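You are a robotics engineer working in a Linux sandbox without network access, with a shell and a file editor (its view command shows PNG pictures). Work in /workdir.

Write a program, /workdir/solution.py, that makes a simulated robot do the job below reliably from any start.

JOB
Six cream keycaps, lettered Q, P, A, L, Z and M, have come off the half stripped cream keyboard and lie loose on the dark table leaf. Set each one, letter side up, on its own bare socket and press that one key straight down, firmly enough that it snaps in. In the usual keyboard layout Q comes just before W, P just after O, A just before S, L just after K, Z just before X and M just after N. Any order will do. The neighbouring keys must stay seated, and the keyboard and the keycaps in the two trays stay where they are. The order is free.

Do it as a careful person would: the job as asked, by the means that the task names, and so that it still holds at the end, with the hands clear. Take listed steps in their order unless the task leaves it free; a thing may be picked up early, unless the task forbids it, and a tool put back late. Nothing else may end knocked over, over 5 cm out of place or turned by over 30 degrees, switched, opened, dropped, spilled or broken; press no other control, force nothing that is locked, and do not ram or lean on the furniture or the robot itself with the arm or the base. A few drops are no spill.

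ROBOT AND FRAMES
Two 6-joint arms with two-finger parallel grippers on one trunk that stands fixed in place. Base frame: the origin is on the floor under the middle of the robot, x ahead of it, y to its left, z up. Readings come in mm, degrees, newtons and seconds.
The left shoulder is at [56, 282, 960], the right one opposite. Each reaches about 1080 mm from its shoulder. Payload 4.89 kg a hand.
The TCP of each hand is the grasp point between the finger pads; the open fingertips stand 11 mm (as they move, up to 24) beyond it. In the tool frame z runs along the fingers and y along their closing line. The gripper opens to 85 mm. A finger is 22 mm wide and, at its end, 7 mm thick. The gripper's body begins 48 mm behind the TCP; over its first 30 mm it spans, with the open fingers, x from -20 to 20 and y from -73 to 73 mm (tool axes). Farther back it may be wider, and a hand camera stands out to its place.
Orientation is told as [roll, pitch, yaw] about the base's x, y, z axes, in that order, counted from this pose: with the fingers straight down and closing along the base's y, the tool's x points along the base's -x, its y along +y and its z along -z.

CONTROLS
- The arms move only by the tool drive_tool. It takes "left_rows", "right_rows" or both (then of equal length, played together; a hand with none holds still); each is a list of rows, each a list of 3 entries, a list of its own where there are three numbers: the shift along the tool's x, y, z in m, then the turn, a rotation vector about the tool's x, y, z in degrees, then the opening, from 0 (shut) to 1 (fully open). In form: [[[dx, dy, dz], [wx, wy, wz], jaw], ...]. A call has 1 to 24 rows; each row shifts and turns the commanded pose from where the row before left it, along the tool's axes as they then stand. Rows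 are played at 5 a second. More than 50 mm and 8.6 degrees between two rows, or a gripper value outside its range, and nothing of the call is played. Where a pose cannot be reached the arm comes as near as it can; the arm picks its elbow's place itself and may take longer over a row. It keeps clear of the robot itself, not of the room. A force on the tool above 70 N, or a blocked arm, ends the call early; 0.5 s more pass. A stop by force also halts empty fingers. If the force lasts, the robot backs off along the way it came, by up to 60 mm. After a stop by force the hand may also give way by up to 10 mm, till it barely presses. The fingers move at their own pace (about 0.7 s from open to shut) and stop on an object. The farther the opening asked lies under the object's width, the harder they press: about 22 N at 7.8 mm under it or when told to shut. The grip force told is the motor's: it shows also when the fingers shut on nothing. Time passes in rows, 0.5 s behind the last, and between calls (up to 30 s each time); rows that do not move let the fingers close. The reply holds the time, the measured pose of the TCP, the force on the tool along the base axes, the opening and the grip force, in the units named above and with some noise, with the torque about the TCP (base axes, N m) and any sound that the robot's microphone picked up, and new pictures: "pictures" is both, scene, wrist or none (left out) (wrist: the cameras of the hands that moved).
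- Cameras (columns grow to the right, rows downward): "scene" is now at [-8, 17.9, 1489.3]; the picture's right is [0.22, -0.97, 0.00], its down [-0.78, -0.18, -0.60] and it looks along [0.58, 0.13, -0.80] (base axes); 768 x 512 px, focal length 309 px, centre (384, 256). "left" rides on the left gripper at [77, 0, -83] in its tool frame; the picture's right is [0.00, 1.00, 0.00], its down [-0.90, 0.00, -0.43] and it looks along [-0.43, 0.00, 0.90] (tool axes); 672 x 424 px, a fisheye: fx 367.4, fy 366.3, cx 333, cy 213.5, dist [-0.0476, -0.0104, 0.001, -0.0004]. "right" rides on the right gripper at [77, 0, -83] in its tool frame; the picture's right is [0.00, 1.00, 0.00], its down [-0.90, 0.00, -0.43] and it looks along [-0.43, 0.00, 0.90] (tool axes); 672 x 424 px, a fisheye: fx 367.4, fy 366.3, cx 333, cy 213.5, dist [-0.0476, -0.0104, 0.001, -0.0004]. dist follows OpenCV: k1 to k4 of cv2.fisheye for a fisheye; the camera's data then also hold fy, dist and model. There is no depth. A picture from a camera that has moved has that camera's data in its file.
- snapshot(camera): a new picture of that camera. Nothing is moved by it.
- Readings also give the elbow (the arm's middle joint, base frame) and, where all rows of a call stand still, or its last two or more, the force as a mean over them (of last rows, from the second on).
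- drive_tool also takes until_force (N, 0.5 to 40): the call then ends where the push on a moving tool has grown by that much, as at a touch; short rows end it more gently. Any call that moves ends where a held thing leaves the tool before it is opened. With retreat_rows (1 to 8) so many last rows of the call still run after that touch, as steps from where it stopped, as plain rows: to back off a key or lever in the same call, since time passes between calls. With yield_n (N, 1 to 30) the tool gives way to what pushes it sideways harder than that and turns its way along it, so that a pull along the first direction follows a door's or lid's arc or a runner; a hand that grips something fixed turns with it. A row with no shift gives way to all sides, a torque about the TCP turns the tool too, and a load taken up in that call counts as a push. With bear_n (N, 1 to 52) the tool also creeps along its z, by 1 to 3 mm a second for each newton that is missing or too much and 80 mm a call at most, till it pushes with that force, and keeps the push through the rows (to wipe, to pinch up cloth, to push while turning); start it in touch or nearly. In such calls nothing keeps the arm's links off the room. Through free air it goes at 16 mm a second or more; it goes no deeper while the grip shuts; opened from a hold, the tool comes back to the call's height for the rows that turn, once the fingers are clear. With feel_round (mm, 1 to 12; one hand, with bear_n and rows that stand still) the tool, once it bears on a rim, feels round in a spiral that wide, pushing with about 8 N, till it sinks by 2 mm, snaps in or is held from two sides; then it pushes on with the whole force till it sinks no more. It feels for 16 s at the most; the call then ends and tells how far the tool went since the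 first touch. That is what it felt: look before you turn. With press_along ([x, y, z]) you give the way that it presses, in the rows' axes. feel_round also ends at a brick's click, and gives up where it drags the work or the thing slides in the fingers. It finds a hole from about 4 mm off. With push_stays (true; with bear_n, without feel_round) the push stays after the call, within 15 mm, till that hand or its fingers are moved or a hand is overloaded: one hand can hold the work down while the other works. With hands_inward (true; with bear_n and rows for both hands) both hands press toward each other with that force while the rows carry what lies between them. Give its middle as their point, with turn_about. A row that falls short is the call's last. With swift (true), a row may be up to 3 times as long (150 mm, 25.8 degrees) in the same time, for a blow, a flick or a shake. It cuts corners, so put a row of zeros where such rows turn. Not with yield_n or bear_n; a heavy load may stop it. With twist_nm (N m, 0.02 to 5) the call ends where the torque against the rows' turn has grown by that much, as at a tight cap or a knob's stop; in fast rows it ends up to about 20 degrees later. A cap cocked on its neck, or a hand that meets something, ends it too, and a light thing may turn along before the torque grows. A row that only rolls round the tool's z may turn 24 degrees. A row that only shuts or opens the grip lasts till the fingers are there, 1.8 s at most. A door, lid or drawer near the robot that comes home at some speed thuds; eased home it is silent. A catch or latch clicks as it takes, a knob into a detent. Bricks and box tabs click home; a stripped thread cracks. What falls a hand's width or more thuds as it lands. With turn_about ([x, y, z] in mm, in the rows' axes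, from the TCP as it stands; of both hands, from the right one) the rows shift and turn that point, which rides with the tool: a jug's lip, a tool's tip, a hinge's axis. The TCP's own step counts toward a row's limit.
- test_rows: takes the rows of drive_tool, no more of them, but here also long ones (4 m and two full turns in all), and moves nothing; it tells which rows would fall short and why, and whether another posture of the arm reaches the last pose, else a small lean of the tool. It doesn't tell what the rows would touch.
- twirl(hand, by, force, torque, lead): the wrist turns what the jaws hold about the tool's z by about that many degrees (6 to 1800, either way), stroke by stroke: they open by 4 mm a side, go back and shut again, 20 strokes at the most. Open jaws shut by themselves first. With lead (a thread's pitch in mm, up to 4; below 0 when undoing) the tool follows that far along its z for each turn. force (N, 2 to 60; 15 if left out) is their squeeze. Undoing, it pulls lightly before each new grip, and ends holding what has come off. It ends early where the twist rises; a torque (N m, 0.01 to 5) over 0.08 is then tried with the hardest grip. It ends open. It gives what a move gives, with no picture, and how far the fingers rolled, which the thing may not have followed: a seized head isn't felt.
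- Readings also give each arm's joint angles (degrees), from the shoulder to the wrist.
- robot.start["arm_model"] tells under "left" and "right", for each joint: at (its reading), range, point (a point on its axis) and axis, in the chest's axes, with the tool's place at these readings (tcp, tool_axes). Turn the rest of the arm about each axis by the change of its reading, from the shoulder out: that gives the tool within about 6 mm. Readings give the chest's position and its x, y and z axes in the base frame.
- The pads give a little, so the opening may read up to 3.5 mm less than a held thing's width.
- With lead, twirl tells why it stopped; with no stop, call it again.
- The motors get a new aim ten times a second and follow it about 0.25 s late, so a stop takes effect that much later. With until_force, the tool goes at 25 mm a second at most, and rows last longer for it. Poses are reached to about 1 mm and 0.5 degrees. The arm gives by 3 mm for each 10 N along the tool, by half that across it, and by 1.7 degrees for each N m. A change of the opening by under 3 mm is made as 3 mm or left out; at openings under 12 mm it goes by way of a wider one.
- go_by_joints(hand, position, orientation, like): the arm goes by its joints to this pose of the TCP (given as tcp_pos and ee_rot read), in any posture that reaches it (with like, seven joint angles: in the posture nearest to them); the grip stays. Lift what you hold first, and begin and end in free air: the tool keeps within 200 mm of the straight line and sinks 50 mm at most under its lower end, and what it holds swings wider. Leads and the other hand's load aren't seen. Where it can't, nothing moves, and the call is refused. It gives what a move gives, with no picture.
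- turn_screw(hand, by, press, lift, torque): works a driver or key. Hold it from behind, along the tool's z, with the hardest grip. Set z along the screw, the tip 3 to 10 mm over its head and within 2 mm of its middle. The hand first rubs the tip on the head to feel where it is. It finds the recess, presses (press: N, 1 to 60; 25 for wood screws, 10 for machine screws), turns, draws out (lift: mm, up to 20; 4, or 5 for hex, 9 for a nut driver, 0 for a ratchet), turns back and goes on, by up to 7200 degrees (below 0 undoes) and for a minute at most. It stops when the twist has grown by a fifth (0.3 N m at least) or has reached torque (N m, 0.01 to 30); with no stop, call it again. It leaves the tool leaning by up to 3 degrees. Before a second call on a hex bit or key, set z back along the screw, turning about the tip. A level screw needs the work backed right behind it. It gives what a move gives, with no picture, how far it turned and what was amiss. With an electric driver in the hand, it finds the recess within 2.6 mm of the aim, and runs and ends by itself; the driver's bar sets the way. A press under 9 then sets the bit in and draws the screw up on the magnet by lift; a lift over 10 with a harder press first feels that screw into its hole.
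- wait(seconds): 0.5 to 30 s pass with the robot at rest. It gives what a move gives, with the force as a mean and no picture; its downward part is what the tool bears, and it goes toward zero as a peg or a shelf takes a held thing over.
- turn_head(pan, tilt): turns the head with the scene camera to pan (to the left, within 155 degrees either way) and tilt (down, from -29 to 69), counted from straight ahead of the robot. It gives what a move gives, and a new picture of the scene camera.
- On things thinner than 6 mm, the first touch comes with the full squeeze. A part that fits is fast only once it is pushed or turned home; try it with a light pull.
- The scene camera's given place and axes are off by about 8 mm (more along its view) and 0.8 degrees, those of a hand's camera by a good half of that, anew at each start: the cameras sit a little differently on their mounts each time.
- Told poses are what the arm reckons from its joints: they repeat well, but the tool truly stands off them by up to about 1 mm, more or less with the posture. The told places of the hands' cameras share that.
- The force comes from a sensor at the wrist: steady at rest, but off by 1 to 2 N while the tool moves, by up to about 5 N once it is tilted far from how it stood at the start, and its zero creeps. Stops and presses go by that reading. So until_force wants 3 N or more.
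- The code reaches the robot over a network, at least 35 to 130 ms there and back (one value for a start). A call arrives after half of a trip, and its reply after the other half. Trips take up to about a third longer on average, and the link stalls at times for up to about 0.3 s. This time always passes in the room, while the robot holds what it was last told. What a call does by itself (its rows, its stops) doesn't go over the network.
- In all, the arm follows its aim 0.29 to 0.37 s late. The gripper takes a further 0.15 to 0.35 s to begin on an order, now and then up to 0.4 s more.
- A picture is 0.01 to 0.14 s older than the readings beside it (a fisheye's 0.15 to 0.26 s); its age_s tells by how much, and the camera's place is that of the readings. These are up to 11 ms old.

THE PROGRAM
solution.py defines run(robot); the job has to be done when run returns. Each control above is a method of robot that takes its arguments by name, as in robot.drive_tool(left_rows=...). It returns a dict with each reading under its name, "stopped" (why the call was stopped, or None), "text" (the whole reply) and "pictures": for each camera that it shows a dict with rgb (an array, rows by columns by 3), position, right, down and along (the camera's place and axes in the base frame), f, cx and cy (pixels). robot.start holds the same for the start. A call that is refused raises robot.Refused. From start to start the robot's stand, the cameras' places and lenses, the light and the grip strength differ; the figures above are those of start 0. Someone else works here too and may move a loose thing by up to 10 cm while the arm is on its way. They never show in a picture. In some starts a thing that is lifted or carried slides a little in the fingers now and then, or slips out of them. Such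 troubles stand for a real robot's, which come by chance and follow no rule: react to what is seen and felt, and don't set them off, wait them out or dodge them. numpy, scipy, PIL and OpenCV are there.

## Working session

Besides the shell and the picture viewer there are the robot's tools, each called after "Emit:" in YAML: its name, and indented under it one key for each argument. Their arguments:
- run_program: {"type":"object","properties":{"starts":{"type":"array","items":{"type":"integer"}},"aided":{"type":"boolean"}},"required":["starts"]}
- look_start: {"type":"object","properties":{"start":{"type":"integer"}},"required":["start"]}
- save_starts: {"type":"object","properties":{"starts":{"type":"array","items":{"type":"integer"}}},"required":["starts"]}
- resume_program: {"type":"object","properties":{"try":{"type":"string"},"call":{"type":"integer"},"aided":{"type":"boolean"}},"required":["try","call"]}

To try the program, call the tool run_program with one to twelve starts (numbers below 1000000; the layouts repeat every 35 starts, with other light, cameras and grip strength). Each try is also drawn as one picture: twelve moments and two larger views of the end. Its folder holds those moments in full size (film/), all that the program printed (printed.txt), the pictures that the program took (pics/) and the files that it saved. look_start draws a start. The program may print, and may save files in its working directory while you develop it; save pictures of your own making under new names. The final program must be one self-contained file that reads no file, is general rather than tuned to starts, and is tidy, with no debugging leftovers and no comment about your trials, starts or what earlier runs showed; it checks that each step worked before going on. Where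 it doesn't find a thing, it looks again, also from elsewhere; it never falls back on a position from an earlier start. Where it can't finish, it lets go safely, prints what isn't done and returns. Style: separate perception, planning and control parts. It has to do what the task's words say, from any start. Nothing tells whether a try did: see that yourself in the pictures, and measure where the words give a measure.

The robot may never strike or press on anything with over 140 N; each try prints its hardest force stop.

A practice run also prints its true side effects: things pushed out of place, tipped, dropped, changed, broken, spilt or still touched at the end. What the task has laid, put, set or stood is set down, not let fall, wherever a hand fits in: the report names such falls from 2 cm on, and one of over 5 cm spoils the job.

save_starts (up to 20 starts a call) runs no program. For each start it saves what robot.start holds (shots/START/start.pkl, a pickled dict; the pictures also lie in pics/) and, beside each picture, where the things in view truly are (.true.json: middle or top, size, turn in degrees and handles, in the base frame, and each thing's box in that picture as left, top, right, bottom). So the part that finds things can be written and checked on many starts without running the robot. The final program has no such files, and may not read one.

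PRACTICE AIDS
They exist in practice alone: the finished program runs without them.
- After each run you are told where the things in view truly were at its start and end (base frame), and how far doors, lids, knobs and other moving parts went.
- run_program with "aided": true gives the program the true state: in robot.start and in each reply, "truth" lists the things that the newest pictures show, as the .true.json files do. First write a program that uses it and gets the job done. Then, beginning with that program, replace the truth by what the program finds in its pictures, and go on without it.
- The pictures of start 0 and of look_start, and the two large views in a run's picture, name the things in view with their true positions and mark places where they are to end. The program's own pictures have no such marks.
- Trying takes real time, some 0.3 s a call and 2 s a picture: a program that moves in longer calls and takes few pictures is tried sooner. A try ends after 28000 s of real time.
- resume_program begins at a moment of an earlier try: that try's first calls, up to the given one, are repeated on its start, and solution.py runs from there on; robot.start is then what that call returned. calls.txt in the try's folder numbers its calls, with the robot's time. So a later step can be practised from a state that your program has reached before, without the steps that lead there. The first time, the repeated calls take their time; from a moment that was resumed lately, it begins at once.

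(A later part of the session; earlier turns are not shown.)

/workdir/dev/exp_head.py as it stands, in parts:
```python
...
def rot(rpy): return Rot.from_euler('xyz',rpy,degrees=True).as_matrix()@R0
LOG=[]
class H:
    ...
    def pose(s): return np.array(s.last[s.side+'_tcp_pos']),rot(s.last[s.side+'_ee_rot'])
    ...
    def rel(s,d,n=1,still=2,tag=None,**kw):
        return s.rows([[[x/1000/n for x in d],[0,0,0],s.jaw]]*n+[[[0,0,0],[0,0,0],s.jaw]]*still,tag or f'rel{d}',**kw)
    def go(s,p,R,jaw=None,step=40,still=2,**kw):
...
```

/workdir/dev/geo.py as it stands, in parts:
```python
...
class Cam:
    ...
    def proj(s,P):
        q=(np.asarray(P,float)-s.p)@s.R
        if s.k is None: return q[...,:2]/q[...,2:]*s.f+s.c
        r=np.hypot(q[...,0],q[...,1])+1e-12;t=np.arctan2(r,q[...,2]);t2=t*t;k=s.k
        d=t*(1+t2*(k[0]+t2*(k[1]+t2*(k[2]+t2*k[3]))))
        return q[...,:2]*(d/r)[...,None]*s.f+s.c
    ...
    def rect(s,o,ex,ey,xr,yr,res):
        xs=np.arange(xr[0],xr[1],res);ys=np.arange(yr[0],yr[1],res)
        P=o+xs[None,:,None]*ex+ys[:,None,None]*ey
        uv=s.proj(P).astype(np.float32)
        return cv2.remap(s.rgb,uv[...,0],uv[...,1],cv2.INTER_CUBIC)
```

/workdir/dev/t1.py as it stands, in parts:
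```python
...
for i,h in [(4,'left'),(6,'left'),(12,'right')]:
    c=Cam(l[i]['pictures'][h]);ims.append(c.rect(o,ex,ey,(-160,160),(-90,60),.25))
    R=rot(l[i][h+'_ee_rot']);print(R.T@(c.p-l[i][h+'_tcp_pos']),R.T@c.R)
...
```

View /workdir/dev/m.png

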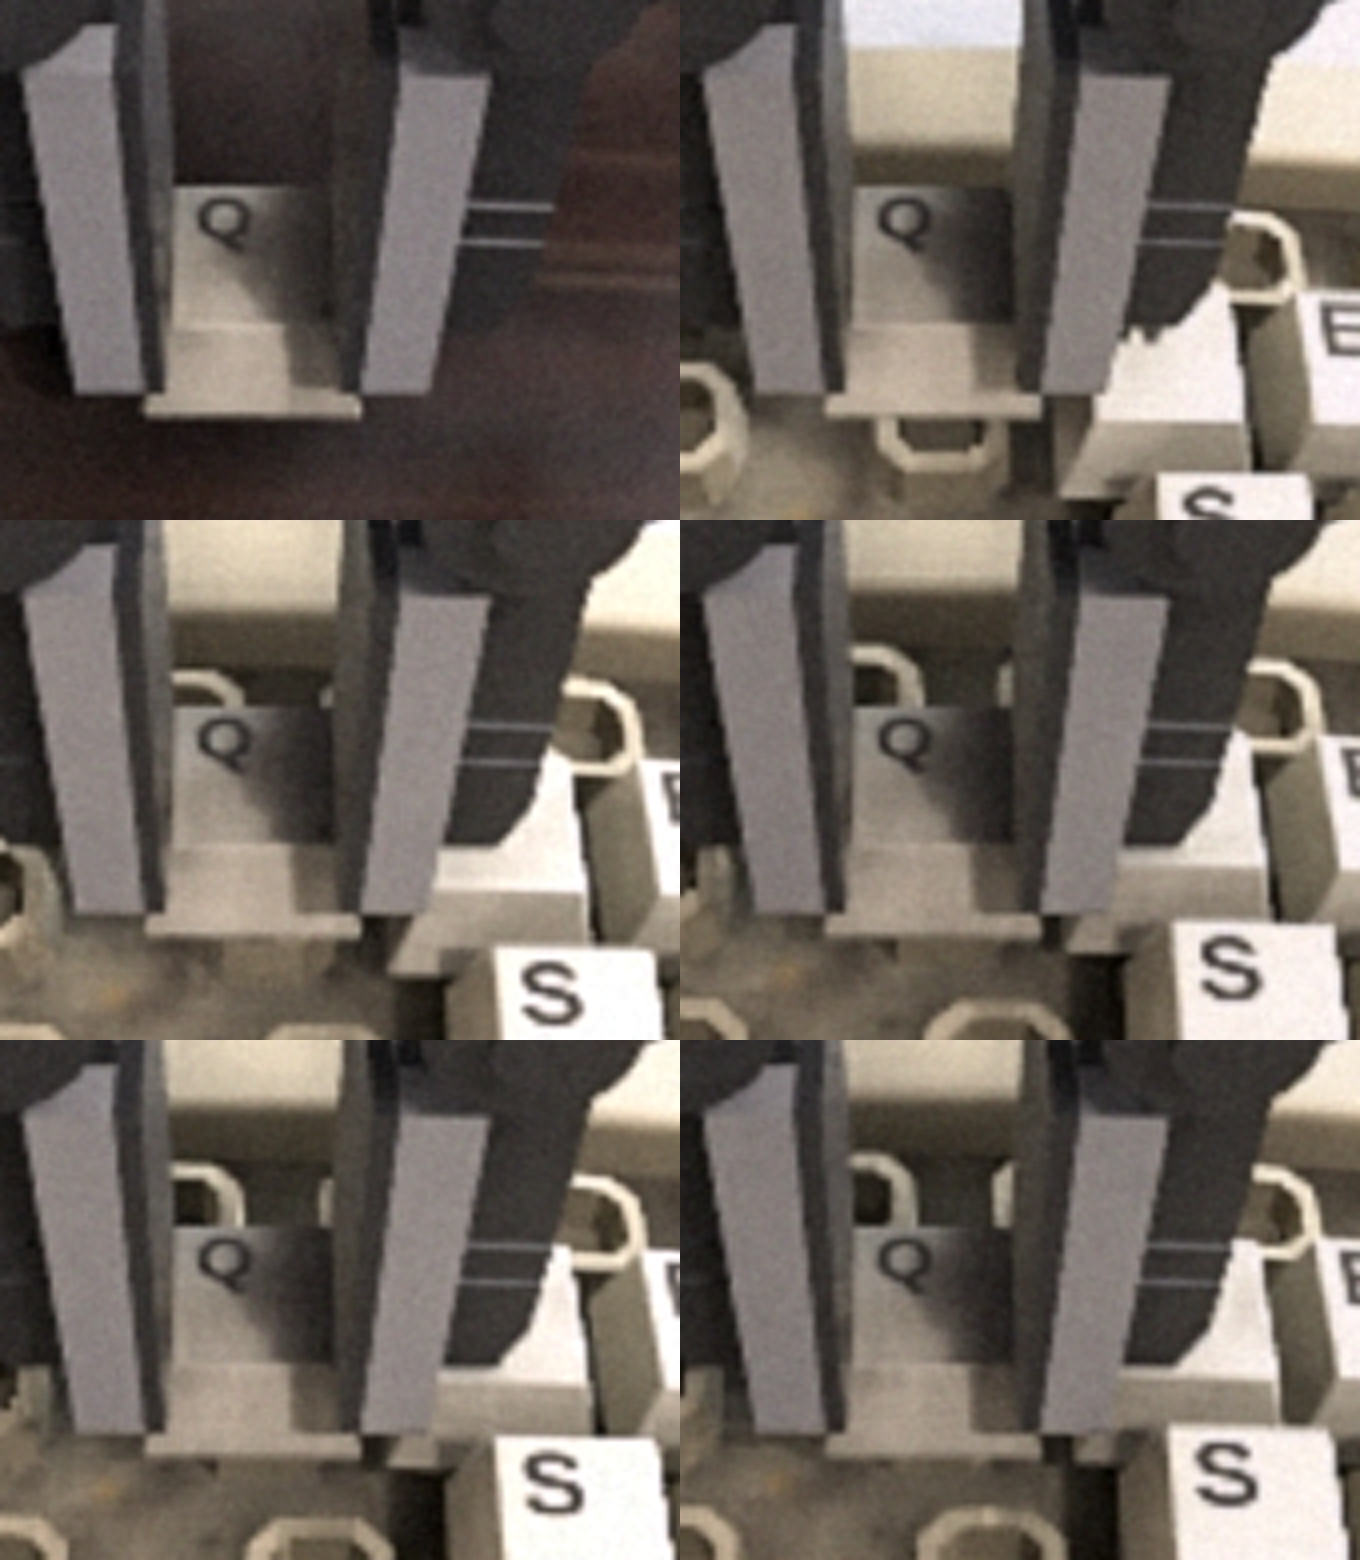

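```bash
cd /workdir; cat > dev/rings.py <<'E'
import sys;sys.path.insert(0,'dev')
from geo import *
from scipy.optimize import least_squares
U=19.05
ROWS={2:[0,1,2,3,4,5,6,7,8,9,10,11,12,13.125],1:[.09,1.39,10.39,11.39,12.39],0:[.29,1.64,9.64,10.64,11.64,13.03],-1:[.53,2.09,8.09,9.09,10.09,11.09,12.8],-2:[.09,1.33,2.58,6.28,10,11.2,12.4,13.4]}
S=np.array([[(c-6.7)*U,r*U,0] for r,cs in ROWS.items() for c in cs])
RES=0.25
def templ(ro=5.9,ri=4.6):
    g=np.arange(-32,33)*RES;x,y=np.meshgrid(g,g)
    d=np.maximum(np.maximum(abs(x),abs(y)),(abs(x)+abs(y))/1.53)
    t=np.clip((ro-d)/RES+.5,0,1)*np.clip((d-ri)/RES+.5,0,1)
    return cv2.GaussianBlur(t.astype(np.float32),(0,0),1.2)
T=templ()
def hp(g): return g-cv2.GaussianBlur(g,(0,0),5)
TH=hp(T)
def findring(cam,gray,o,R,s,w=3.):
    n=int(32+w/RES);g=np.arange(-n,n+1)*RES
    P=o+(s[0]+g[None,:,None])*R[:,0]+(s[1]+g[:,None,None])*R[:,1]
    uv=cam.proj(P).astype(np.float32)
    if uv.min()<0 or uv[...,0].max()>671 or uv[...,1].max()>423: return None
    p=cv2.remap(gray,uv[...,0],uv[...,1],cv2.INTER_CUBIC)
    m=cv2.matchTemplate(hp(p),TH,cv2.TM_CCOEFF_NORMED)
    j,i=np.unravel_index(m.argmax(),m.shape)
    if not(0<i<m.shape[1]-1 and 0<j<m.shape[0]-1): return None
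    dx=.5*(m[j,i-1]-m[j,i+1])/(m[j,i-1]+m[j,i+1]-2*m[j,i]);dy=.5*(m[j-1,i]-m[j+1,i])/(m[j-1,i]+m[j+1,i]-2*m[j,i])
    k=n-32
    q=o+(s[0]+(i+dx-k)*RES)*R[:,0]+(s[1]+(j+dy-k)*RES)*R[:,1]
    return cam.proj(q),m[j,i],p
a=np.radians(5)
RK=np.column_stack([[0,-1.,0],[np.cos(a),0,np.sin(a)],[-np.sin(a),0,np.cos(a)]])
def coarse(cam,gray,o,R):
    best=(-1,)
    for dz in range(-15,16,2):
        gx=np.arange(-170,170,.5);gy=np.arange(-70,70,.5)
        P=o+dz*R[:,2]+gx[None,:,None]*R[:,0]+gy[:,None,None]*R[:,1]
        uv=cam.proj(P).astype(np.float32)
        p=cv2.remap(gray,uv[...,0],uv[...,1],cv2.INTER_LINEAR)
        m=cv2.matchTemplate(p-cv2.GaussianBlur(p,(0,0),2.5),TH[::2,::2],cv2.TM_CCOEFF_NORMED)
        m=cv2.dilate(np.clip(m,0,1)**2,np.ones((3,3)))
        acc=0
        for s in S:
            i=int(round((s[0]+170)/.5))-16;j=int(round((s[1]+70)/.5))-16
            acc=acc+m[j-30:j+31,i-30:i+31]
        j,i=np.unravel_index(acc.argmax(),acc.shape)
        if acc.max()>best[0]: best=(acc.max(),o+R@[(i-30)*.5,(j-30)*.5,dz])
    return best
def pnp(cam,gray,o,R,S=S):
    for w in (3,2,1.5):
        obs=[(k,)+r for k,s in enumerate(S) if (r:=findring(cam,gray,o,R,s,w)) and r[1]>.55]
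        ids=[x[0] for x in obs];uv=np.array([x[1] for x in obs])
        f=lambda x:(cam.proj(o+x[:3]+S[ids]@(R@Rot.from_rotvec(x[3:]).as_matrix()).T)-uv).ravel()
        r=least_squares(f,np.zeros(6),loss='soft_l1',f_scale=.4,x_scale=[1,1,1,.01,.01,.01])
        o=o+r.x[:3];R=R@Rot.from_rotvec(r.x[3:]).as_matrix()
    return o,R,obs,np.sqrt(np.mean(r.fun**2))
if __name__=='__main__':
    np.set_printoptions(suppress=True,precision=2,linewidth=150)
    l=pickle.load(open('runs/005_start0/log.pkl','rb'))
    V=[];ps=[]
    for t,h,r in l[:18]:
        if not r.get('pictures'): continue
        cam=Cam(r['pictures'][h]);gray=cam.rgb.astype(np.float32).mean(2)
        sc,o=coarse(cam,gray,np.array([827,50,805.]),RK)
        o,R,obs,e=pnp(cam,gray,o,RK)
        print(h,round(sc,1),o,Rot.from_matrix(RK.T@R).as_rotvec(degrees=True),len(obs),round(e,2),np.mean([x[2] for x in obs]).round(2))
        V.append((h,r,obs,o,R));ps+=[x[3] for x in obs if x[2]>.7]
    pickle.dump(V,open('dev/V.pkl','wb'))
    m=np.mean(ps,0);print(m[38].round(0)); cv2.imwrite('dev/m.png',cv2.resize(np.hstack([m,255*T[:,:].repeat(1,0)[0:1].repeat(len(m),0)*0]),None,fx=6,fy=6))
    def res(x,free):
        out=[];o=x[:3];R=RK@Rot.from_rotvec(x[3:6]).as_matrix()
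        SS=S.copy()
        if free:
            SS[:,:2]+=x[18:18+2*len(S)].reshape(-1,2)
        for n,(h,r,obs,_,_) in enumerate(V):
            c=x[6:12] if h=='left' else x[12:18]
            cam=Cam(r['pictures'][h],c)
            d=x[-6*len(V):].reshape(-1,6)[n]
            cam.p=cam.p+d[:3];cam.R=Rot.from_rotvec(d[3:]).as_matrix()@cam.R
            ids=[k[0] for k in obs];uv=np.array([k[1] for k in obs])
            out.append((cam.proj(o+SS[ids]@R.T)-uv).ravel()/.2)
        out.append((x[-6*len(V):].reshape(-1,6)/[.3,.3,.3,.001,.001,.001]).ravel())
        if free:
            w=np.ones((len(S),2))*.3;w[:13]=20;w[:,1]=3
            out.append(x[18:18+2*len(S)]*w.ravel())
        return np.concatenate(out)
    x0=np.zeros(18+2*len(S)+6*len(V));x0[:3]=[827,50,805]
    r=least_squares(res,x0,args=(True,),loss='soft_l1',x_scale='jac')
    x=r.x;print('kb',x[:3],np.degrees(x[3:6]));print('L',x[6:9],np.degrees(x[9:12]));print('R',x[12:15],np.degrees(x[15:18]));print('rms',np.sqrt(np.mean(r.fun**2))*.2)
    SS=S.copy();SS[:,:2]+=x[18:18+2*len(S)].reshape(-1,2)
    np.set_printoptions(precision=3)
    print(np.c_[SS[:,0]/U+6.7,SS[:,1]/U].T)
    d=x[-6*len(V):].reshape(-1,6);print(np.c_[d[:,:3],np.degrees(d[:,3:])].round(2))
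E
time python3 dev/rings.py
```

```text
left 23.3 [820.02  47.56 812.41] [ 0.21 -0.03 -0.11] 40 0.18 0.78
left 19.9 [816.6   48.23 808.82] [-0.06  0.04 -0.14] 36 0.21 0.75
left 17.6 [823.5   42.79 812.42] [ 0.25  0.04 -0.13] 28 0.16 0.75
left 18.5 [821.3   53.91 812.58] [-0.17 -0.05 -0.15] 32 0.19 0.75
left 19.6 [819.38  51.96 811.27] [ 0.02 -0.01 -0.17] 37 0.19 0.74
left 14.6 [819.16  44.06 809.87] [-0.15 -0.04 -0.09] 23 0.13 0.74
left 9.9 [827.89  41.65 812.2 ] [ 0.37 -0.08 -0.23] 17 0.22 0.74
left 19.4 [819.12  48.07 811.6 ] [-0.06 -0.04 -0.11] 34 0.18 0.74
right 20.5 [825.89  55.26 801.22] [-0.13  0.01  0.05] 40 0.19 0.74
right 17.2 [826.49  55.09 801.11] [-0.27 -0.01  0.01] 32 0.2 0.77
right 18.0 [830.32  53.96 801.55] [-0.31  0.24  0.02] 31 0.21 0.76
right 18.9 [822.96  52.89 800.99] [ 0.17 -0.12 -0.  ] 30 0.23 0.75
right 20.0 [826.22  54.53 802.77] [-0.16 -0.06  0.15] 34 0.18 0.75
right 15.9 [827.08  54.72 799.15] [-0.15  0.02 -0.05] 25 0.2 0.77
right 15.8 [832.14  50.93 801.92] [-0.33  0.44  0.01] 26 0.21 0.78
right 17.7 [826.38  54.84 801.25] [-0.1  -0.02  0.02] 31 0.2 0.77
[ 90.  88.  86.  85.  83.  81.  79.  78.  76.  74.  73.  75.  84. 103. 133. 167. 195. 210. 215. 209. 192. 164. 131. 103.  85.  78.  75.  75.  75.
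  74.  74.  73.  72.  71.  69.  68.  67.  66.  65.  64.  62.  61.  60.  59.  59.  58.  57.  55.  54.  53.  53.  56.  67.  90. 125. 163. 194. 211.
 216. 212. 199. 179. 153. 130. 113. 105. 102. 101. 101. 101. 101. 101. 100. 100.  99.  98.  97.]
kb [827.49  49.76 801.08] [-0.12  0.02 -0.08]
L [ 1.16  1.89 13.34] [-0.01  0.19 -0.04]
R [-5.66  0.03  0.81] [-0.25  0.11  0.12]
rms 0.08830417591404467
[[-0.002  0.998  2.     3.001  4.     5.002  6.002  7.001  8.     9.    10.    10.999 11.998 13.097  0.097  1.398 10.399 11.398 12.396  0.296  1.648
   9.648 10.647 11.645 12.995  0.548  2.101  8.099  9.099 10.097 11.096 12.794  0.097  1.348  2.599  6.3    9.996 11.193 12.392 13.392]
 [ 2.     2.001  2.003  2.005  2.003  2.003  2.002  2.001  2.001  2.001  2.     1.999  1.999  1.999  1.     0.997  0.998  0.998  0.998 -0.001 -0.001
  -0.002 -0.002 -0.001 -0.002 -1.002 -1.    -0.999 -1.    -1.001 -0.999 -0.999 -2.003 -2.003 -2.001 -1.998 -1.999 -1.998 -1.998 -1.998]]
[[ 0.09  0.32 -0.23  0.01  0.03 -0.04]
 [ 0.03 -0.15  0.07 -0.04 -0.03 -0.03]
 [-0.09  0.34 -0.16 -0.01  0.02 -0.  ]
 [-0.23 -0.28 -0.22  0.02  0.03 -0.01]
 [-0.17 -0.13  0.08 -0.03  0.01  0.03]
 [-0.16 -0.03  0.57  0.02 -0.03 -0.  ]
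 [-0.09  0.17  0.06  0.04  0.03  0.05]
 [-0.14 -0.07  0.07  0.    0.   -0.02]
 [ 0.32 -0.36  0.03 -0.01 -0.03 -0.02]
 [-0.02 -0.16 -0.03 -0.02 -0.01 -0.  ]
 [ 0.09  0.12 -0.09  0.01 -0.02 -0.  ]
 [ 0.1  -0.15  0.22 -0.03 -0.    0.03]
 [ 0.11 -0.09  0.15  0.04 -0.02 -0.03]
 [-0.32  0.01 -0.06 -0.01  0.01  0.01]
 [ 0.24  0.53 -0.06  0.04 -0.03 -0.  ]
 [ 0.27  0.22 -0.15 -0.02  0.02 -0.  ]][ WARN:0@6.183] global loadsave.cpp:1063 imwrite_ Unsupported depth image for selected encoder is fallbacked to CV_8U.

real	0m11.840s
user	0m14.561s
sys	0m1.086s
```

```bash
cd /workdir; cat > dev/t2.py <<'E'
import sys;sys.path.insert(0,'dev')
from rings import *
np.set_printoptions(suppress=True,precision=2,linewidth=150)
ROWS={2:[0,1,2,3,4,5,6,7,8,9,10,11,12,13.1],1:[.1,1.4,10.4,11.4,12.4],0:[.3,1.65,9.65,10.65,11.65,13.0],-1:[.55,2.1,8.1,9.1,10.1,11.1,12.8],-2:[.1,1.35,2.6,6.3,10,11.2,12.4,13.4]}
S=np.array([[(c-6.7)*U,r*U,0] for r,cs in ROWS.items() for c in cs])
V=pickle.load(open('dev/V.pkl','rb'))
W=[]
for h,r,obs,o,R in V:
    cam=Cam(r['pictures'][h]);gray=cam.rgb.astype(np.float32).mean(2)
    o,R,obs,e=pnp(cam,gray,o,R,S);W.append((cam,o,R))
pickle.dump(W,open('dev/W.pkl','wb'))
def stack(hh,xr,yr,res=.1):
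    return np.array([c.rect(o+hh*R[:,2],R[:,0],-R[:,1],xr,yr,res).mean(2) for c,o,R in W])
for hh in np.arange(8,13,.25):
    s=stack(hh,(-45,30),(-28,28),.25).astype(np.float32);s=np.array([x-cv2.GaussianBlur(x,(0,0),3) for x in s])
    print(hh,(s.mean(0)**2).mean().round(2),end='; ')
print()
for hh in np.arange(-2,3,.25):
    s=stack(hh,(-65,15),(26,31),.25).astype(np.float32);s=np.array([x-cv2.GaussianBlur(x,(0,0),3) for x in s])
    print(hh,(s.mean(0)**2).mean().round(2),end='; ')
E
python3 dev/t2.py
```

```text
8.0 112.14; 8.25 130.9; 8.5 152.04; 8.75 174.72; 9.0 197.6; 9.25 218.82; 9.5 236.66; 9.75 249.29; 10.0 255.28; 10.25 253.5; 10.5 243.87; 10.75 227.31; 11.0 205.86; 11.25 181.78; 11.5 157.23; 11.75 133.92; 12.0 112.98; 12.25 94.99; 12.5 80.18; 12.75 68.42; 
-2.0 50.83; -1.75 52.98; -1.5 56.26; -1.25 60.66; -1.0 66.1; -0.75 72.34; -0.5 79.06; -0.25 85.92; 0.0 92.37; 0.25 98.0; 0.5 102.26; 0.75 104.83; 1.0 105.45; 1.25 104.08; 1.5 100.92; 1.75 96.23; 2.0 90.42; 2.25 83.99; 2.5 77.27; 2.75 70.61; 
```

```bash
cd /workdir; cat > dev/t3.py <<'E'
import sys;sys.path.insert(0,'dev')
from rings import *
np.set_printoptions(suppress=True,precision=2,linewidth=150)
W=pickle.load(open('dev/W.pkl','rb'))
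def stack(hh,cx,cy,r=14,res=.05):
    return np.array([c.rect(o+hh*R[:,2]+cx*R[:,0]+cy*R[:,1],R[:,0],-R[:,1],(-r,r),(-r,r),res).mean(2) for c,o,R in W])
ims=[]
for hh in (10.07,0.3):
  row=[]
  for c,r in ((7.1,-1),(8.65,0),(3.1,-1)):
    m=np.mean(stack(hh,(c-6.7)*U,r*U),0).astype(np.uint8);m=cv2.cvtColor(m,cv2.COLOR_GRAY2BGR)
    for k in (-9,-7,0,7,9):
        v=int(280+k*20)
        for a in range(0,560,12): m[v,a:a+2]=(0,0,255);m[a:a+2,v]=(0,0,255)
    row.append(m)
  ims.append(np.hstack(row))
cv2.imwrite('dev/m.png',np.vstack(ims))
E
python3 dev/t3.py
```

```text
(no output)
```

View /workdir/dev/m.png

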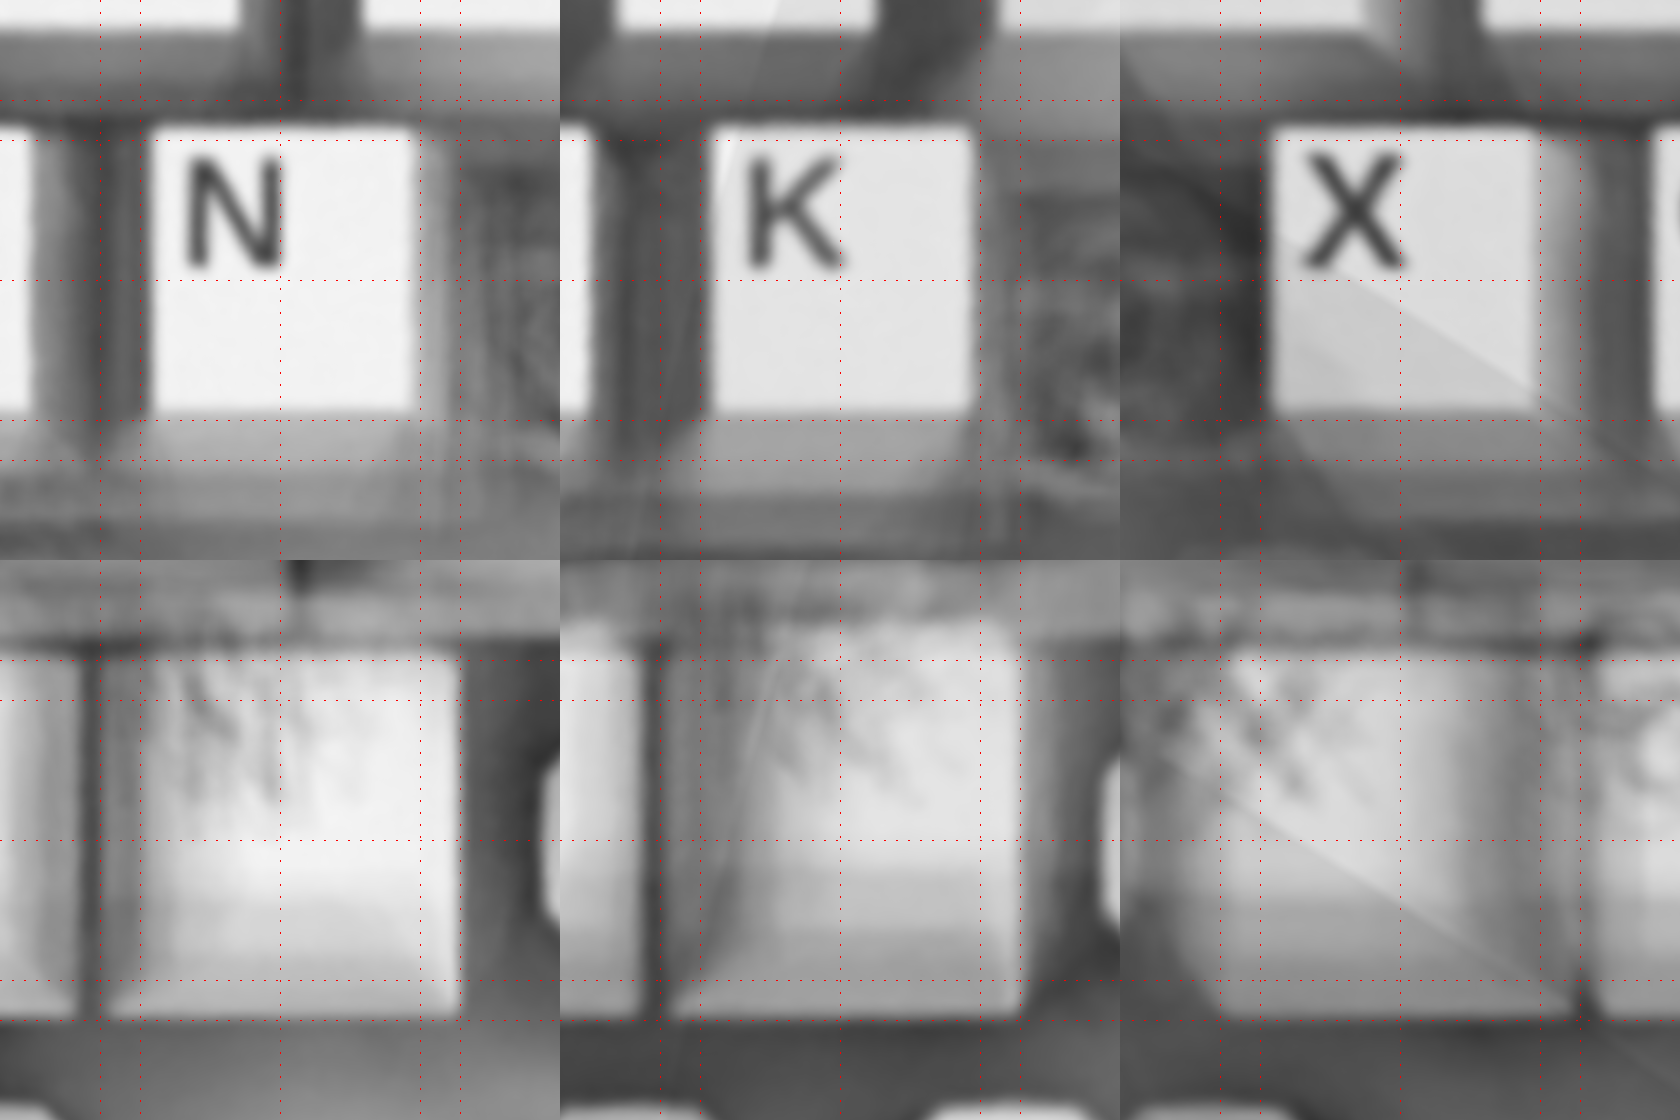

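```bash
cd /workdir; cat dev/exp_head.py - > solution.py <<'E'
def near(r,p,d=25):
    return [(t['centre'],t['tilt'],t['yaw'],t['foot_top_z']) for t in r['truth'] if t['name']=='keycap' and np.linalg.norm(np.array(t['centre'])[:2]-p[:2])<d]
def run(robot):
    L=H(robot,'left')
    V=rot([0,0,0]);K=rot([0,-5,0]);n=-K[:,2];back=-K[:,0];right=np.array([0,-1.,0])
    o=np.array([827.7,49.9,801.6])
    for name,xy,col,row,off,pb in (('A',[790,350],1.65,0,[0,0],-1.5),('Q',[730,280],1.4,1,[0,1.5],2.5),('L',[850,280],9.65,0,[1.5,0],-1.5)):
        print('=====',name)
        L.go(xy+[860],V,jaw=0.35)
        L.go(xy+[816],V)
        L.go(xy+[811.7],V)
        L.jaw=0.0;L.rel([0,0,0],n=3,pictures='wrist')
        zg=L.pose()[0][2]-780
        r=L.go(xy+[860],V,pictures='wrist');print(near(r,np.array(xy)))
        s=o+(col-6.7)*19.05*right+row*19.05*back
        t=s+off[0]*right+off[1]*back
        L.go(t+n*(zg+25),K)
        L.go(t+n*(zg+6),K)
        r=L.go(t+n*(zg+5),K,pictures='wrist');print(near(r,s))
        for i in range(6):
            r=L.rel([0,0,.7])
            hgt=(L.pose()[0]-s)@n
            print('cap base above ring',hgt-zg,'tip above nb',hgt-34.4)
            if hgt-34.4<0.5: break
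        L.jaw=0.25;r=L.rel([0,0,0],n=3,pictures='wrist');print(near(r,s))
        L.rel([0,0,-15])
        L.jaw=0;r=L.go(s+pb*back+n*45,K,still=4,pictures='wrist');print(near(r,s))
        L.go(s+pb*back+n*38,K)
        for i in range(14):
            r=L.rel([0,0,1],pictures='wrist' if i%4==3 else 'none');print('  top above seat',((L.pose()[0]-s)@n-34.1).round(2),near(r,s,8))
            if r['left_mean force'][2]>16 or 'heard' in r: break
        r=L.rel([0,0,-25],n=2,pictures='wrist');print(near(r,s))
        L.rel([0,0,-25],n=1)
    pickle.dump(LOG,open('log.pkl','wb'))
E
```

```text
(no output)
```

Emit:
run_program:
  starts: [0]
  aided: true

```text
start 0: the program ran to its end; ended at 112 s after 79 calls; force stops 0; side effects: none; picture: runs/007_start0/film.png
truly, at the start (base frame, mm): half stripped keyboard middle [843.0, 50.0, 790.0], turned -90.0 degrees; keycap middle [730.0, -180.0, 785.0], turned -90.0 degrees; keycap middle [730.0, 280.0, 785.0], turned -90.0 degrees; keycap middle [790.0, 350.0, 785.0], turned -90.0 degrees; keycap middle [790.0, -280.0, 785.0], turned -90.0 degrees; keycap middle [809.0, 118.0, 805.0], turned -90.0 degrees; keycap middle [809.0, 99.0, 805.0], turned -90.0 degrees; keycap middle [827.0, 127.0, 807.0], turned -90.0 degrees; keycap middle [850.0, 280.0, 785.0], turned -90.0 degrees; keycap middle [850.0, -180.0, 785.0], turned -90.0 degrees; keycap middle [827.0, 108.0, 807.0], turned -90.0 degrees; keycap middle [846.0, 132.0, 808.0], turned -90.0 degrees; keycap middle [827.0, 89.0, 807.0], turned -90.0 degrees; keycap middle [846.0, 113.0, 808.0], turned -90.0 degrees; keycap middle [827.0, 13.0, 807.0], turned -90.0 degrees; keycap middle [809.0, 42.0, 805.0], turned -90.0 degrees
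truly, at the end (base frame, mm): half stripped keyboard middle [843.0, 49.0, 790.0], turned -90.0 degrees; keycap middle [828.0, -7.0, 807.0], turned -96.0 degrees; keycap middle [828.0, 12.0, 807.0], turned -90.0 degrees; keycap middle [847.0, -2.0, 808.0], turned -90.0 degrees; keycap middle [847.0, 17.0, 808.0], turned -90.0 degrees; keycap middle [828.0, 31.0, 807.0], turned -90.0 degrees; keycap middle [847.0, 36.0, 808.0], turned -90.0 degrees; keycap middle [809.0, 41.0, 805.0], turned -90.0 degrees; keycap middle [828.0, 50.0, 807.0], turned -90.0 degrees; keycap middle [847.0, 55.0, 808.0], turned -90.0 degrees; keycap middle [809.0, 60.0, 805.0], turned -90.0 degrees; keycap middle [828.0, 69.0, 807.0], turned -90.0 degrees; keycap middle [847.0, 74.0, 808.0], turned -90.0 degrees; keycap middle [809.0, 79.0, 805.0], turned -90.0 degrees; keycap middle [828.0, 88.0, 807.0], turned -90.0 degrees; keycap middle [847.0, 93.0, 808.0], turned -90.0 degrees
 None 97.1 []
[([828.0, -7.0, 808.0], 5, -96.0, [802.0, 814.0]), ([828.0, 12.0, 807.0], 5, -90.0, [801.0, 812.0]), ([847.0, -2.0, 808.0], 5, -90.0, [803.0, 814.0])]
go[822.89  -6.3  839.32] -> [822.7, -6.1, 839.0] [-0.1, -5.0, 0.3] F [-0.01, 0.23, 0.08] M [-0.01, 0.02, 0.02] op 0.0 17.5 None 98.3 []
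rel[0, 0, 1] -> [822.6, -6.4, 837.9] [-0.1, -5.0, 0.3] F [0.37, 0.07, 0.39] M [-0.05, 0.02, 0.01] op 0.0 17.7 None 99.6 []
  top above seat 2.51 [([828.0, -7.0, 808.0], 5, -96.0, [802.0, 814.0])]
rel[0, 0, 1] -> [822.7, -6.3, 837.0] [-0.1, -5.0, 0.3] F [0.2, 0.21, 0.44] M [-0.03, 0.01, 0.02] op 0.0 17.6 None 100.8 []
  top above seat 1.6 [([828.0, -7.0, 808.0], 5, -96.0, [802.0, 814.0])]
rel[0, 0, 1] -> [822.8, -6.2, 836.5] [-0.1, -5.1, 0.3] F [-0.21, 0.22, 1.1] M [0.0, -0.01, 0.02] op 0.0 11.8 None 102.0 []
  top above seat 1.09 [([828.0, -7.0, 808.0], 5, -96.0, [802.0, 814.0])]
rel[0, 0, 1] -> [822.8, -6.2, 836.4] [-0.1, -5.1, 0.3] F [-0.27, 0.29, 2.67] M [-0.02, -0.07, 0.01] op 0.0 12.2 None 103.3 []
  top above seat 0.99 [([828.0, -7.0, 808.0], 5, -96.0, [802.0, 814.0])]
rel[0, 0, 1] -> [822.8, -6.3, 836.3] [-0.1, -5.1, 0.3] F [-0.57, 0.44, 4.69] M [-0.05, -0.06, 0.02] op 0.0 12.1 None 104.5 []
  top above seat 0.9 [([828.0, -7.0, 808.0], 5, -96.0, [802.0, 813.0])]
rel[0, 0, 1] -> [823.3, -6.3, 836.2] [-0.2, -5.1, 0.3] F [-2.34, 0.32, 6.51] M [-0.08, 0.01, 0.01] op 0.0 11.9 None 105.8 []
  top above seat 0.75 [([828.0, -7.0, 808.0], 5, -96.0, [802.0, 813.0])]
rel[0, 0, 1] -> [823.3, -6.4, 836.1] [-0.2, -5.2, 0.3] F [-1.84, 0.85, 8.1] M [-0.04, -0.06, 0.02] op 0.0 12.5 None 107.0 []
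  top above seat 0.65 [([828.0, -7.0, 808.0], 5, -96.0, [802.0, 813.0])]
rel[0, 0, 1] -> [823.3, -6.6, 836.0] [-0.2, -5.2, 0.3] F [-2.22, 1.09, 9.73] M [0.0, -0.05, 0.02] op 0.0 11.9 None 108.2 []
  top above seat 0.55 [([828.0, -7.0, 808.0], 5, -96.0, [802.0, 813.0])]
rel[0, 0, 1] -> [823.0, -6.7, 835.2] [-0.2, -5.2, 0.3] F [-2.98, 1.13, 9.85] M [-0.06, -0.05, 0.02] op 0.0 11.7 None 109.5 ['heard: snap']
  top above seat -0.22 [([828.0, -7.0, 807.0], 5, -97.0, [801.0, 812.0])]
rel[0, 0, -25] -> [821.6, -6.1, 854.9] [-0.1, -5.0, 0.3] F [-0.02, -0.21, -0.55] M [0.04, -0.01, 0.01] op 0.0 18.4 None 110.9 []
[([828.0, -7.0, 807.0], 5, -96.0, [801.0, 812.0]), ([828.0, 12.0, 807.0], 5, -90.0, [801.0, 812.0]), ([847.0, -2.0, 808.0], 5, -90.0, [803.0, 814.0])]
rel[0, 0, -25] -> [819.3, -6.2, 879.5] [-0.1, -5.0, 0.3] F [-0.59, -0.58, -0.05] M [0.12, -0.06, 0.02] op 0.0 17.7 None 112.2 []
```

```bash
cd /workdir; sed -e 's/ M \[[^]]*\]//' -e 's/ None / /' runs/007_start0/printed.txt | cut -c1-150 | head -112
```

```text
===== A
go[790. 350. 860.] -> [790.0, 349.9, 860.2] [0.0, 0.0, 0.0] F [0.45, 0.27, -0.4] op 29.6 0.1 2.6 []
go[790. 350. 816.] -> [790.0, 350.0, 816.1] [0.0, 0.0, 0.0] F [0.03, -0.1, 0.12] op 29.6 0.1 4.1 []
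go[790.  350.  811.7] -> [790.3, 349.9, 812.1] [0.0, 0.0, 0.0] F [-0.03, -0.39, 0.46] op 29.6 0.0 5.3 []
rel[0, 0, 0] -> [790.4, 349.9, 810.7] [0.0, 0.0, 0.0] F [0.27, -0.4, 0.27] op 13.3 21.9 7.5 []
go[790. 350. 860.] -> [789.9, 350.6, 860.9] [0.0, 0.0, 0.0] F [-0.93, -0.06, -0.1] op 13.3 22.0 9.0 []
[([790.0, 351.0, 835.0], 0, -90.0, [830.0, 840.0])]
go[822.85 146.1  857.09] -> [822.4, 145.7, 857.1] [0.1, -5.1, 0.1] F [0.61, -0.53, 0.1] op 13.3 21.9 11.2 []
go[824.5  146.1  838.16] -> [824.8, 146.0, 837.9] [0.1, -5.1, 0.1] F [0.25, -0.29, -0.16] op 13.3 22.3 12.5 []
go[824.59 146.1  837.16] -> [824.9, 146.1, 837.0] [0.0, -4.6, -0.4] F [-0.26, -0.68, 0.02] op 13.3 21.7 13.7 []
[([827.0, 146.0, 811.0], 5, -90.0, [805.0, 816.0]), ([827.0, 127.0, 807.0], 5, -90.0, [801.0, 812.0]), ([846.0, 132.0, 808.0], 5, -90.0, [803.0, 814.0
rel[0, 0, 0.7] -> [824.9, 146.0, 837.0] [0.0, -4.6, -0.4] F [-0.23, -0.66, 0.05] op 13.3 21.4 14.9 []
cap base above ring 4.809328392141175 tip above nb 1.1093283921412223
rel[0, 0, 0.7] -> [824.9, 146.2, 835.9] [0.0, -4.6, -0.4] F [0.0, -0.07, 0.29] op 13.3 21.7 16.2 []
cap base above ring 3.7135142242402353 tip above nb 0.013514224240282147
rel[0, 0, 0] -> [824.9, 146.2, 835.9] [0.0, -4.6, -0.4] F [-0.16, 0.09, 0.32] op 21.1 0.0 18.2 []
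[([828.0, 146.0, 808.0], 5, -90.0, [802.0, 814.0]), ([827.0, 127.0, 807.0], 5, -90.0, [801.0, 812.0]), ([846.0, 132.0, 808.0], 5, -90.0, [803.0, 814.0
rel[0, 0, -15] -> [823.4, 145.8, 850.9] [0.0, -4.6, -0.4] F [-0.11, 0.21, 0.52] op 21.1 0.1 19.5 []
go[822.28 146.1  846.3 ] -> [822.3, 146.7, 846.7] [-0.4, -5.2, 0.1] F [-0.46, -0.42, -0.4] op 0.0 16.4 21.1 []
[([828.0, 146.0, 808.0], 5, -90.0, [802.0, 814.0]), ([827.0, 127.0, 807.0], 5, -90.0, [801.0, 812.0]), ([846.0, 132.0, 808.0], 5, -90.0, [803.0, 814.0
go[822.89 146.1  839.32] -> [823.0, 145.6, 838.6] [0.1, -5.1, 0.1] F [-0.24, 0.41, -0.51] op 0.0 15.9 22.4 []
rel[0, 0, 1] -> [822.8, 145.8, 837.5] [0.1, -5.1, 0.1] F [-0.19, 0.53, -0.29] op 0.0 16.2 23.6 []
  top above seat 2.09 [([828.0, 146.0, 808.0], 5, -90.0, [802.0, 814.0])]
rel[0, 0, 1] -> [822.8, 145.9, 836.6] [0.1, -5.1, 0.1] F [0.07, 0.65, 0.05] op 0.0 16.6 24.9 []
  top above seat 1.19 [([828.0, 146.0, 808.0], 5, -90.0, [802.0, 814.0])]
rel[0, 0, 1] -> [822.9, 145.9, 836.4] [0.1, -5.2, 0.1] F [0.14, 0.47, 1.54] op 0.0 12.0 26.1 []
  top above seat 0.99 [([828.0, 146.0, 808.0], 5, -90.0, [802.0, 814.0])]
rel[0, 0, 1] -> [823.3, 145.9, 836.4] [0.1, -5.1, 0.0] F [-1.34, 0.3, 2.74] op 0.0 11.9 27.3 []
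  top above seat 0.95 [([828.0, 146.0, 808.0], 5, -90.0, [802.0, 813.0])]
rel[0, 0, 1] -> [823.2, 145.9, 836.3] [0.1, -5.2, 0.1] F [-0.65, 0.55, 4.16] op 0.0 12.2 28.6 []
  top above seat 0.86 [([828.0, 146.0, 808.0], 5, -90.0, [802.0, 813.0])]
rel[0, 0, 1] -> [823.2, 145.8, 836.2] [0.1, -5.2, 0.1] F [-0.84, 0.73, 5.95] op 0.0 12.1 29.8 []
  top above seat 0.76 [([828.0, 146.0, 808.0], 5, -90.0, [802.0, 813.0])]
rel[0, 0, 1] -> [823.2, 145.7, 836.1] [0.1, -5.3, 0.1] F [-1.21, 0.81, 7.74] op 0.0 12.9 31.1 []
  top above seat 0.66 [([828.0, 146.0, 808.0], 5, -90.0, [802.0, 813.0])]
rel[0, 0, 1] -> [823.6, 145.6, 835.1] [0.1, -5.1, 0.0] F [-3.5, 0.66, 8.2] op 0.0 11.9 32.3 ['heard: snap']
  top above seat -0.37 [([828.0, 146.0, 807.0], 5, -90.0, [801.0, 812.0])]
rel[0, 0, -25] -> [821.4, 146.4, 855.9] [0.1, -5.1, 0.1] F [-0.38, 0.14, 0.08] op 0.0 15.9 33.8 []
[([828.0, 146.0, 807.0], 5, -90.0, [801.0, 812.0]), ([828.0, 127.0, 807.0], 5, -90.0, [801.0, 812.0]), ([847.0, 131.0, 808.0], 5, -90.0, [803.0, 814.0
rel[0, 0, -25] -> [819.4, 145.7, 880.3] [0.1, -5.1, 0.1] F [-0.66, 0.51, -0.19] op 0.0 16.2 35.0 []
===== Q
go[730. 280. 860.] -> [730.0, 280.3, 860.4] [0.2, 0.1, 0.0] F [-1.02, 0.28, 0.08] op 30.0 0.2 37.0 []
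go[730. 280. 816.] -> [729.5, 279.8, 816.3] [-0.2, 0.0, -0.1] F [-0.19, -0.06, 0.02] op 30.0 0.1 38.5 []
go[730.  280.  811.7] -> [730.3, 280.1, 811.5] [-0.2, 0.0, -0.1] F [0.03, 0.06, -0.1] op 30.0 0.1 39.7 []
rel[0, 0, 0] -> [730.3, 280.0, 811.7] [0.3, 0.1, -0.1] F [0.02, 0.06, 0.4] op 13.7 21.5 41.8 []
go[730. 280. 860.] -> [730.1, 280.8, 860.0] [-0.2, 0.0, -0.1] F [-0.01, -0.33, -0.22] op 13.7 21.7 43.2 []
[([730.0, 281.0, 834.0], 8, -90.0, [828.0, 840.0])]
go[843.23 150.87 859.88] -> [843.6, 150.5, 860.1] [-0.1, -4.9, 0.4] F [0.43, -0.65, -0.06] op 13.7 21.9 45.3 []
go[844.89 150.87 840.95] -> [845.5, 151.0, 840.9] [0.0, -5.4, -0.1] F [-0.22, -0.65, -0.19] op 13.7 21.6 46.5 []
go[844.97 150.87 839.95] -> [844.5, 150.7, 840.0] [-0.1, -4.9, -0.1] F [-0.83, -0.16, -0.04] op 13.7 21.4 47.7 []
[([847.0, 151.0, 814.0], 9, -91.0, [807.0, 821.0]), ([847.0, 131.0, 808.0], 5, -90.0, [803.0, 814.0]), ([828.0, 146.0, 807.0], 5, -90.0, [801.0, 812.0
rel[0, 0, 0.7] -> [844.4, 150.7, 838.7] [-0.1, -4.9, -0.1] F [-0.83, -0.06, 0.1] op 13.7 21.9 49.0 []
cap base above ring 3.8033223953178563 tip above nb 1.1033223953179032
rel[0, 0, 0.7] -> [844.5, 150.7, 838.8] [-0.1, -4.9, -0.1] F [-0.77, 0.12, 0.27] op 13.7 21.9 50.2 []
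cap base above ring 3.894226290852174 tip above nb 1.194226290852221
rel[0, 0, 0.7] -> [844.3, 150.9, 838.0] [-0.1, -4.9, -0.1] F [-0.68, 0.19, 0.12] op 13.7 21.6 51.5 []
cap base above ring 3.1147016809283556 tip above nb 0.41470168092840254
rel[0, 0, 0] -> [844.3, 150.9, 838.0] [-0.1, -4.9, -0.1] F [-0.69, 0.2, 0.15] op 21.5 0.1 53.5 []
[([847.0, 150.0, 810.0], 5, -90.0, [804.0, 815.0]), ([847.0, 131.0, 808.0], 5, -90.0, [803.0, 814.0]), ([828.0, 146.0, 807.0], 5, -90.0, [801.0, 812.0
rel[0, 0, -15] -> [843.6, 151.4, 852.8] [-0.1, -4.9, -0.1] F [-0.65, -0.27, 0.07] op 21.1 0.1 54.8 []
go[845.25 150.87 848.31] -> [845.1, 150.7, 848.2] [-0.1, -4.9, -0.1] F [-0.37, 0.23, -0.33] op 0.0 15.2 56.4 []
[([847.0, 150.0, 810.0], 5, -90.0, [804.0, 815.0]), ([847.0, 131.0, 808.0], 5, -90.0, [803.0, 814.0]), ([828.0, 146.0, 807.0], 5, -90.0, [801.0, 812.0
go[845.86 150.87 841.33] -> [846.2, 151.0, 841.5] [0.4, -4.8, 0.3] F [-0.24, 0.18, -0.05] op 0.0 15.6 57.6 []
rel[0, 0, 1] -> [846.2, 150.7, 840.2] [0.4, -4.8, 0.3] F [-0.27, 0.26, 0.44] op 0.0 15.2 58.9 []
  top above seat 2.74 [([847.0, 150.0, 810.0], 5, -90.0, [804.0, 815.0])]
rel[0, 0, 1] -> [846.3, 150.9, 839.2] [0.4, -4.8, 0.3] F [-0.25, -0.5, 0.24] op 0.0 15.5 60.1 []
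  top above seat 1.74 [([847.0, 150.0, 810.0], 5, -90.0, [804.0, 815.0])]
rel[0, 0, 1] -> [846.2, 150.8, 838.5] [0.4, -4.8, 0.3] F [-0.27, -0.35, 0.63] op 0.0 12.4 61.3 []
  top above seat 1.05 [([847.0, 150.0, 810.0], 5, -90.0, [804.0, 815.0])]
rel[0, 0, 1] -> [846.1, 150.8, 838.4] [0.4, -4.8, 0.3] F [-0.29, -0.22, 2.31] op 0.0 11.7 62.6 []
  top above seat 0.96 [([847.0, 150.0, 809.0], 5, -90.0, [804.0, 815.0])]
rel[0, 0, 1] -> [846.6, 150.8, 838.3] [0.4, -4.9, 0.3] F [-0.67, -0.51, 4.56] op 0.0 11.9 63.8 []
  top above seat 0.81 [([847.0, 150.0, 809.0], 5, -90.0, [804.0, 815.0])]
rel[0, 0, 1] -> [846.5, 150.8, 838.2] [0.4, -4.9, 0.3] F [-0.48, -0.32, 6.08] op 0.0 11.9 65.1 []
  top above seat 0.72 [([847.0, 150.0, 809.0], 5, -90.0, [804.0, 815.0])]
rel[0, 0, 1] -> [846.6, 150.7, 838.1] [0.4, -4.9, 0.3] F [-0.85, -0.28, 7.85] op 0.0 12.3 66.3 []
  top above seat 0.61 [([847.0, 150.0, 809.0], 5, -90.0, [804.0, 815.0])]
rel[0, 0, 1] -> [846.6, 150.7, 838.1] [0.4, -4.9, 0.3] F [-0.82, -0.29, 7.98] op 0.0 12.3 67.5 []
  top above seat 0.61 [([847.0, 150.0, 809.0], 5, -90.0, [804.0, 815.0])]
rel[0, 0, 1] -> [846.6, 150.8, 838.0] [0.4, -4.9, 0.3] F [-1.2, -0.12, 9.62] op 0.0 11.8 68.8 []
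  top above seat 0.51 [([847.0, 150.0, 809.0], 5, -90.0, [803.0, 815.0])]
rel[0, 0, 1] -> [846.5, 150.8, 837.1] [0.4, -4.9, 0.3] F [-2.44, 0.42, 9.98] op 0.0 12.3 70.0 ['heard: snap']
  top above seat -0.37 [([847.0, 150.0, 808.0], 5, -90.0, [803.0, 814.0])]
rel[0, 0, -25] -> [844.7, 150.7, 856.4] [0.4, -4.8, 0.3] F [-0.37, -0.24, -0.39] op 0.0 16.2 71.5 []
[([847.0, 150.0, 808.0], 5, -90.0, [803.0, 814.0]), ([847.0, 131.0, 808.0], 5, -90.0, [803.0, 814.0]), ([828.0, 146.0, 807.0], 5, -90.0, [801.0, 812.0
rel[0, 0, -25] -> [842.9, 150.6, 881.4] [0.4, -4.8, 0.3] F [-0.36, -0.18, 0.25] op 0.0 15.7 72.7 []
===== L
go[850. 280. 860.] -> [849.6, 280.5, 859.7] [-0.2, -0.4, 0.0] F [-0.5, -0.01, 0.08] op 30.0 0.0 74.5 []
go[850. 280. 816.] -> [849.9, 279.3, 816.2] [0.2, 0.1, 0.0] F [-0.16, -0.33, -0.06] op 30.0 0.1 76.0 []
go[850.  280.  811.7] -> [850.4, 280.3, 811.9] [0.2, 0.1, 0.0] F [-0.41, -0.24, 0.39] op 30.0 0.1 77.2 []
rel[0, 0, 0] -> [850.3, 280.4, 812.2] [-0.3, 0.0, 0.0] F [-0.06, -0.33, 0.94] op 12.9 22.0 79.2 []
go[850. 280. 860.] -> [850.0, 279.9, 859.5] [0.2, 0.1, 0.0] F [-0.52, -0.46, 0.21] op 12.9 22.2 80.7 []
[([850.0, 280.0, 833.0], 3, -90.0, [827.0, 838.0])]
go[822.71  -7.8  858.58] -> [822.2, -8.3, 858.3] [-0.1, -5.0, -0.2] F [0.08, -0.46, 0.14] op 12.9 21.7 83.3 []
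go[824.37  -7.8  839.65] -> [824.3, -7.7, 839.4] [-0.1, -5.0, -0.2] F [-0.24, 0.18, -0.26] op 12.9 22.3 84.7 []
go[824.46  -7.8  838.66] -> [824.4, -7.8, 838.5] [0.4, -4.9, 0.3] F [0.02, 0.15, -0.13] op 12.9 21.6 86.0 []
[([826.0, -7.0, 812.0], 6, -90.0, [806.0, 818.0]), ([828.0, 13.0, 807.0], 5, -90.0, [801.0, 812.0]), ([847.0, -2.0, 808.0], 5, -90.0, [803.0, 814.0])]
rel[0, 0, 0.7] -> [824.4, -7.8, 838.5] [0.4, -4.9, 0.3] F [-0.04, 0.15, -0.14] op 12.9 21.2 87.2 []
cap base above ring 4.847198310652622 tip above nb 2.6471983106526693
rel[0, 0, 0.7] -> [824.2, -7.8, 837.4] [0.4, -4.9, 0.3] F [-0.11, -0.13, 0.52] op 12.9 22.0 88.5 []
cap base above ring 3.768815291301209 tip above nb 1.5688152913012559
rel[0, 0, 0.7] -> [825.3, -7.5, 836.5] [0.4, -4.9, 0.3] F [-0.39, 0.02, 0.35] op 12.9 21.7 89.7 []
cap base above ring 2.776368745996244 tip above nb 0.576368745996291
rel[0, 0, 0.7] -> [825.3, -7.5, 836.5] [0.4, -4.9, 0.3] F [-0.45, -0.11, 0.32] op 12.9 21.9 90.9 []
cap base above ring 2.776368745996244 tip above nb 0.576368745996291
rel[0, 0, 0.7] -> [825.2, -7.5, 835.5] [0.4, -4.9, 0.3] F [-0.67, -0.19, 0.46] op 12.9 22.1 92.2 []
cap base above ring 1.788889622179255 tip above nb -0.41111037782069815
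rel[0, 0, 0] -> [825.2, -7.5, 835.5] [0.4, -4.9, 0.3] F [-0.6, -0.34, 0.4] op 21.8 0.0 94.2 []
[([828.0, -7.0, 808.0], 5, -96.0, [802.0, 814.0]), ([828.0, 12.0, 807.0], 5, -90.0, [801.0, 812.0]), ([847.0, -2.0, 808.0], 5, -90.0, [803.0, 814.0])]
rel[0, 0, -15] -> [823.5, -8.0, 850.3] [0.4, -4.9, 0.3] F [-0.4, -0.59, 0.12] op 21.5 0.1 95.5 []
go[822.28  -6.3  846.3 ] -> [822.7, -6.3, 846.6] [-0.1, -5.0, -0.2] F [-0.47, -0.66, 0.03] op 0.0 18.1 97.1 []
[([828.0, -7.0, 808.0], 5, -96.0, [802.0, 814.0]), ([828.0, 12.0, 807.0], 5, -90.0, [801.0, 812.0]), ([847.0, -2.0, 808.0], 5, -90.0, [803.0, 814.0])]
```

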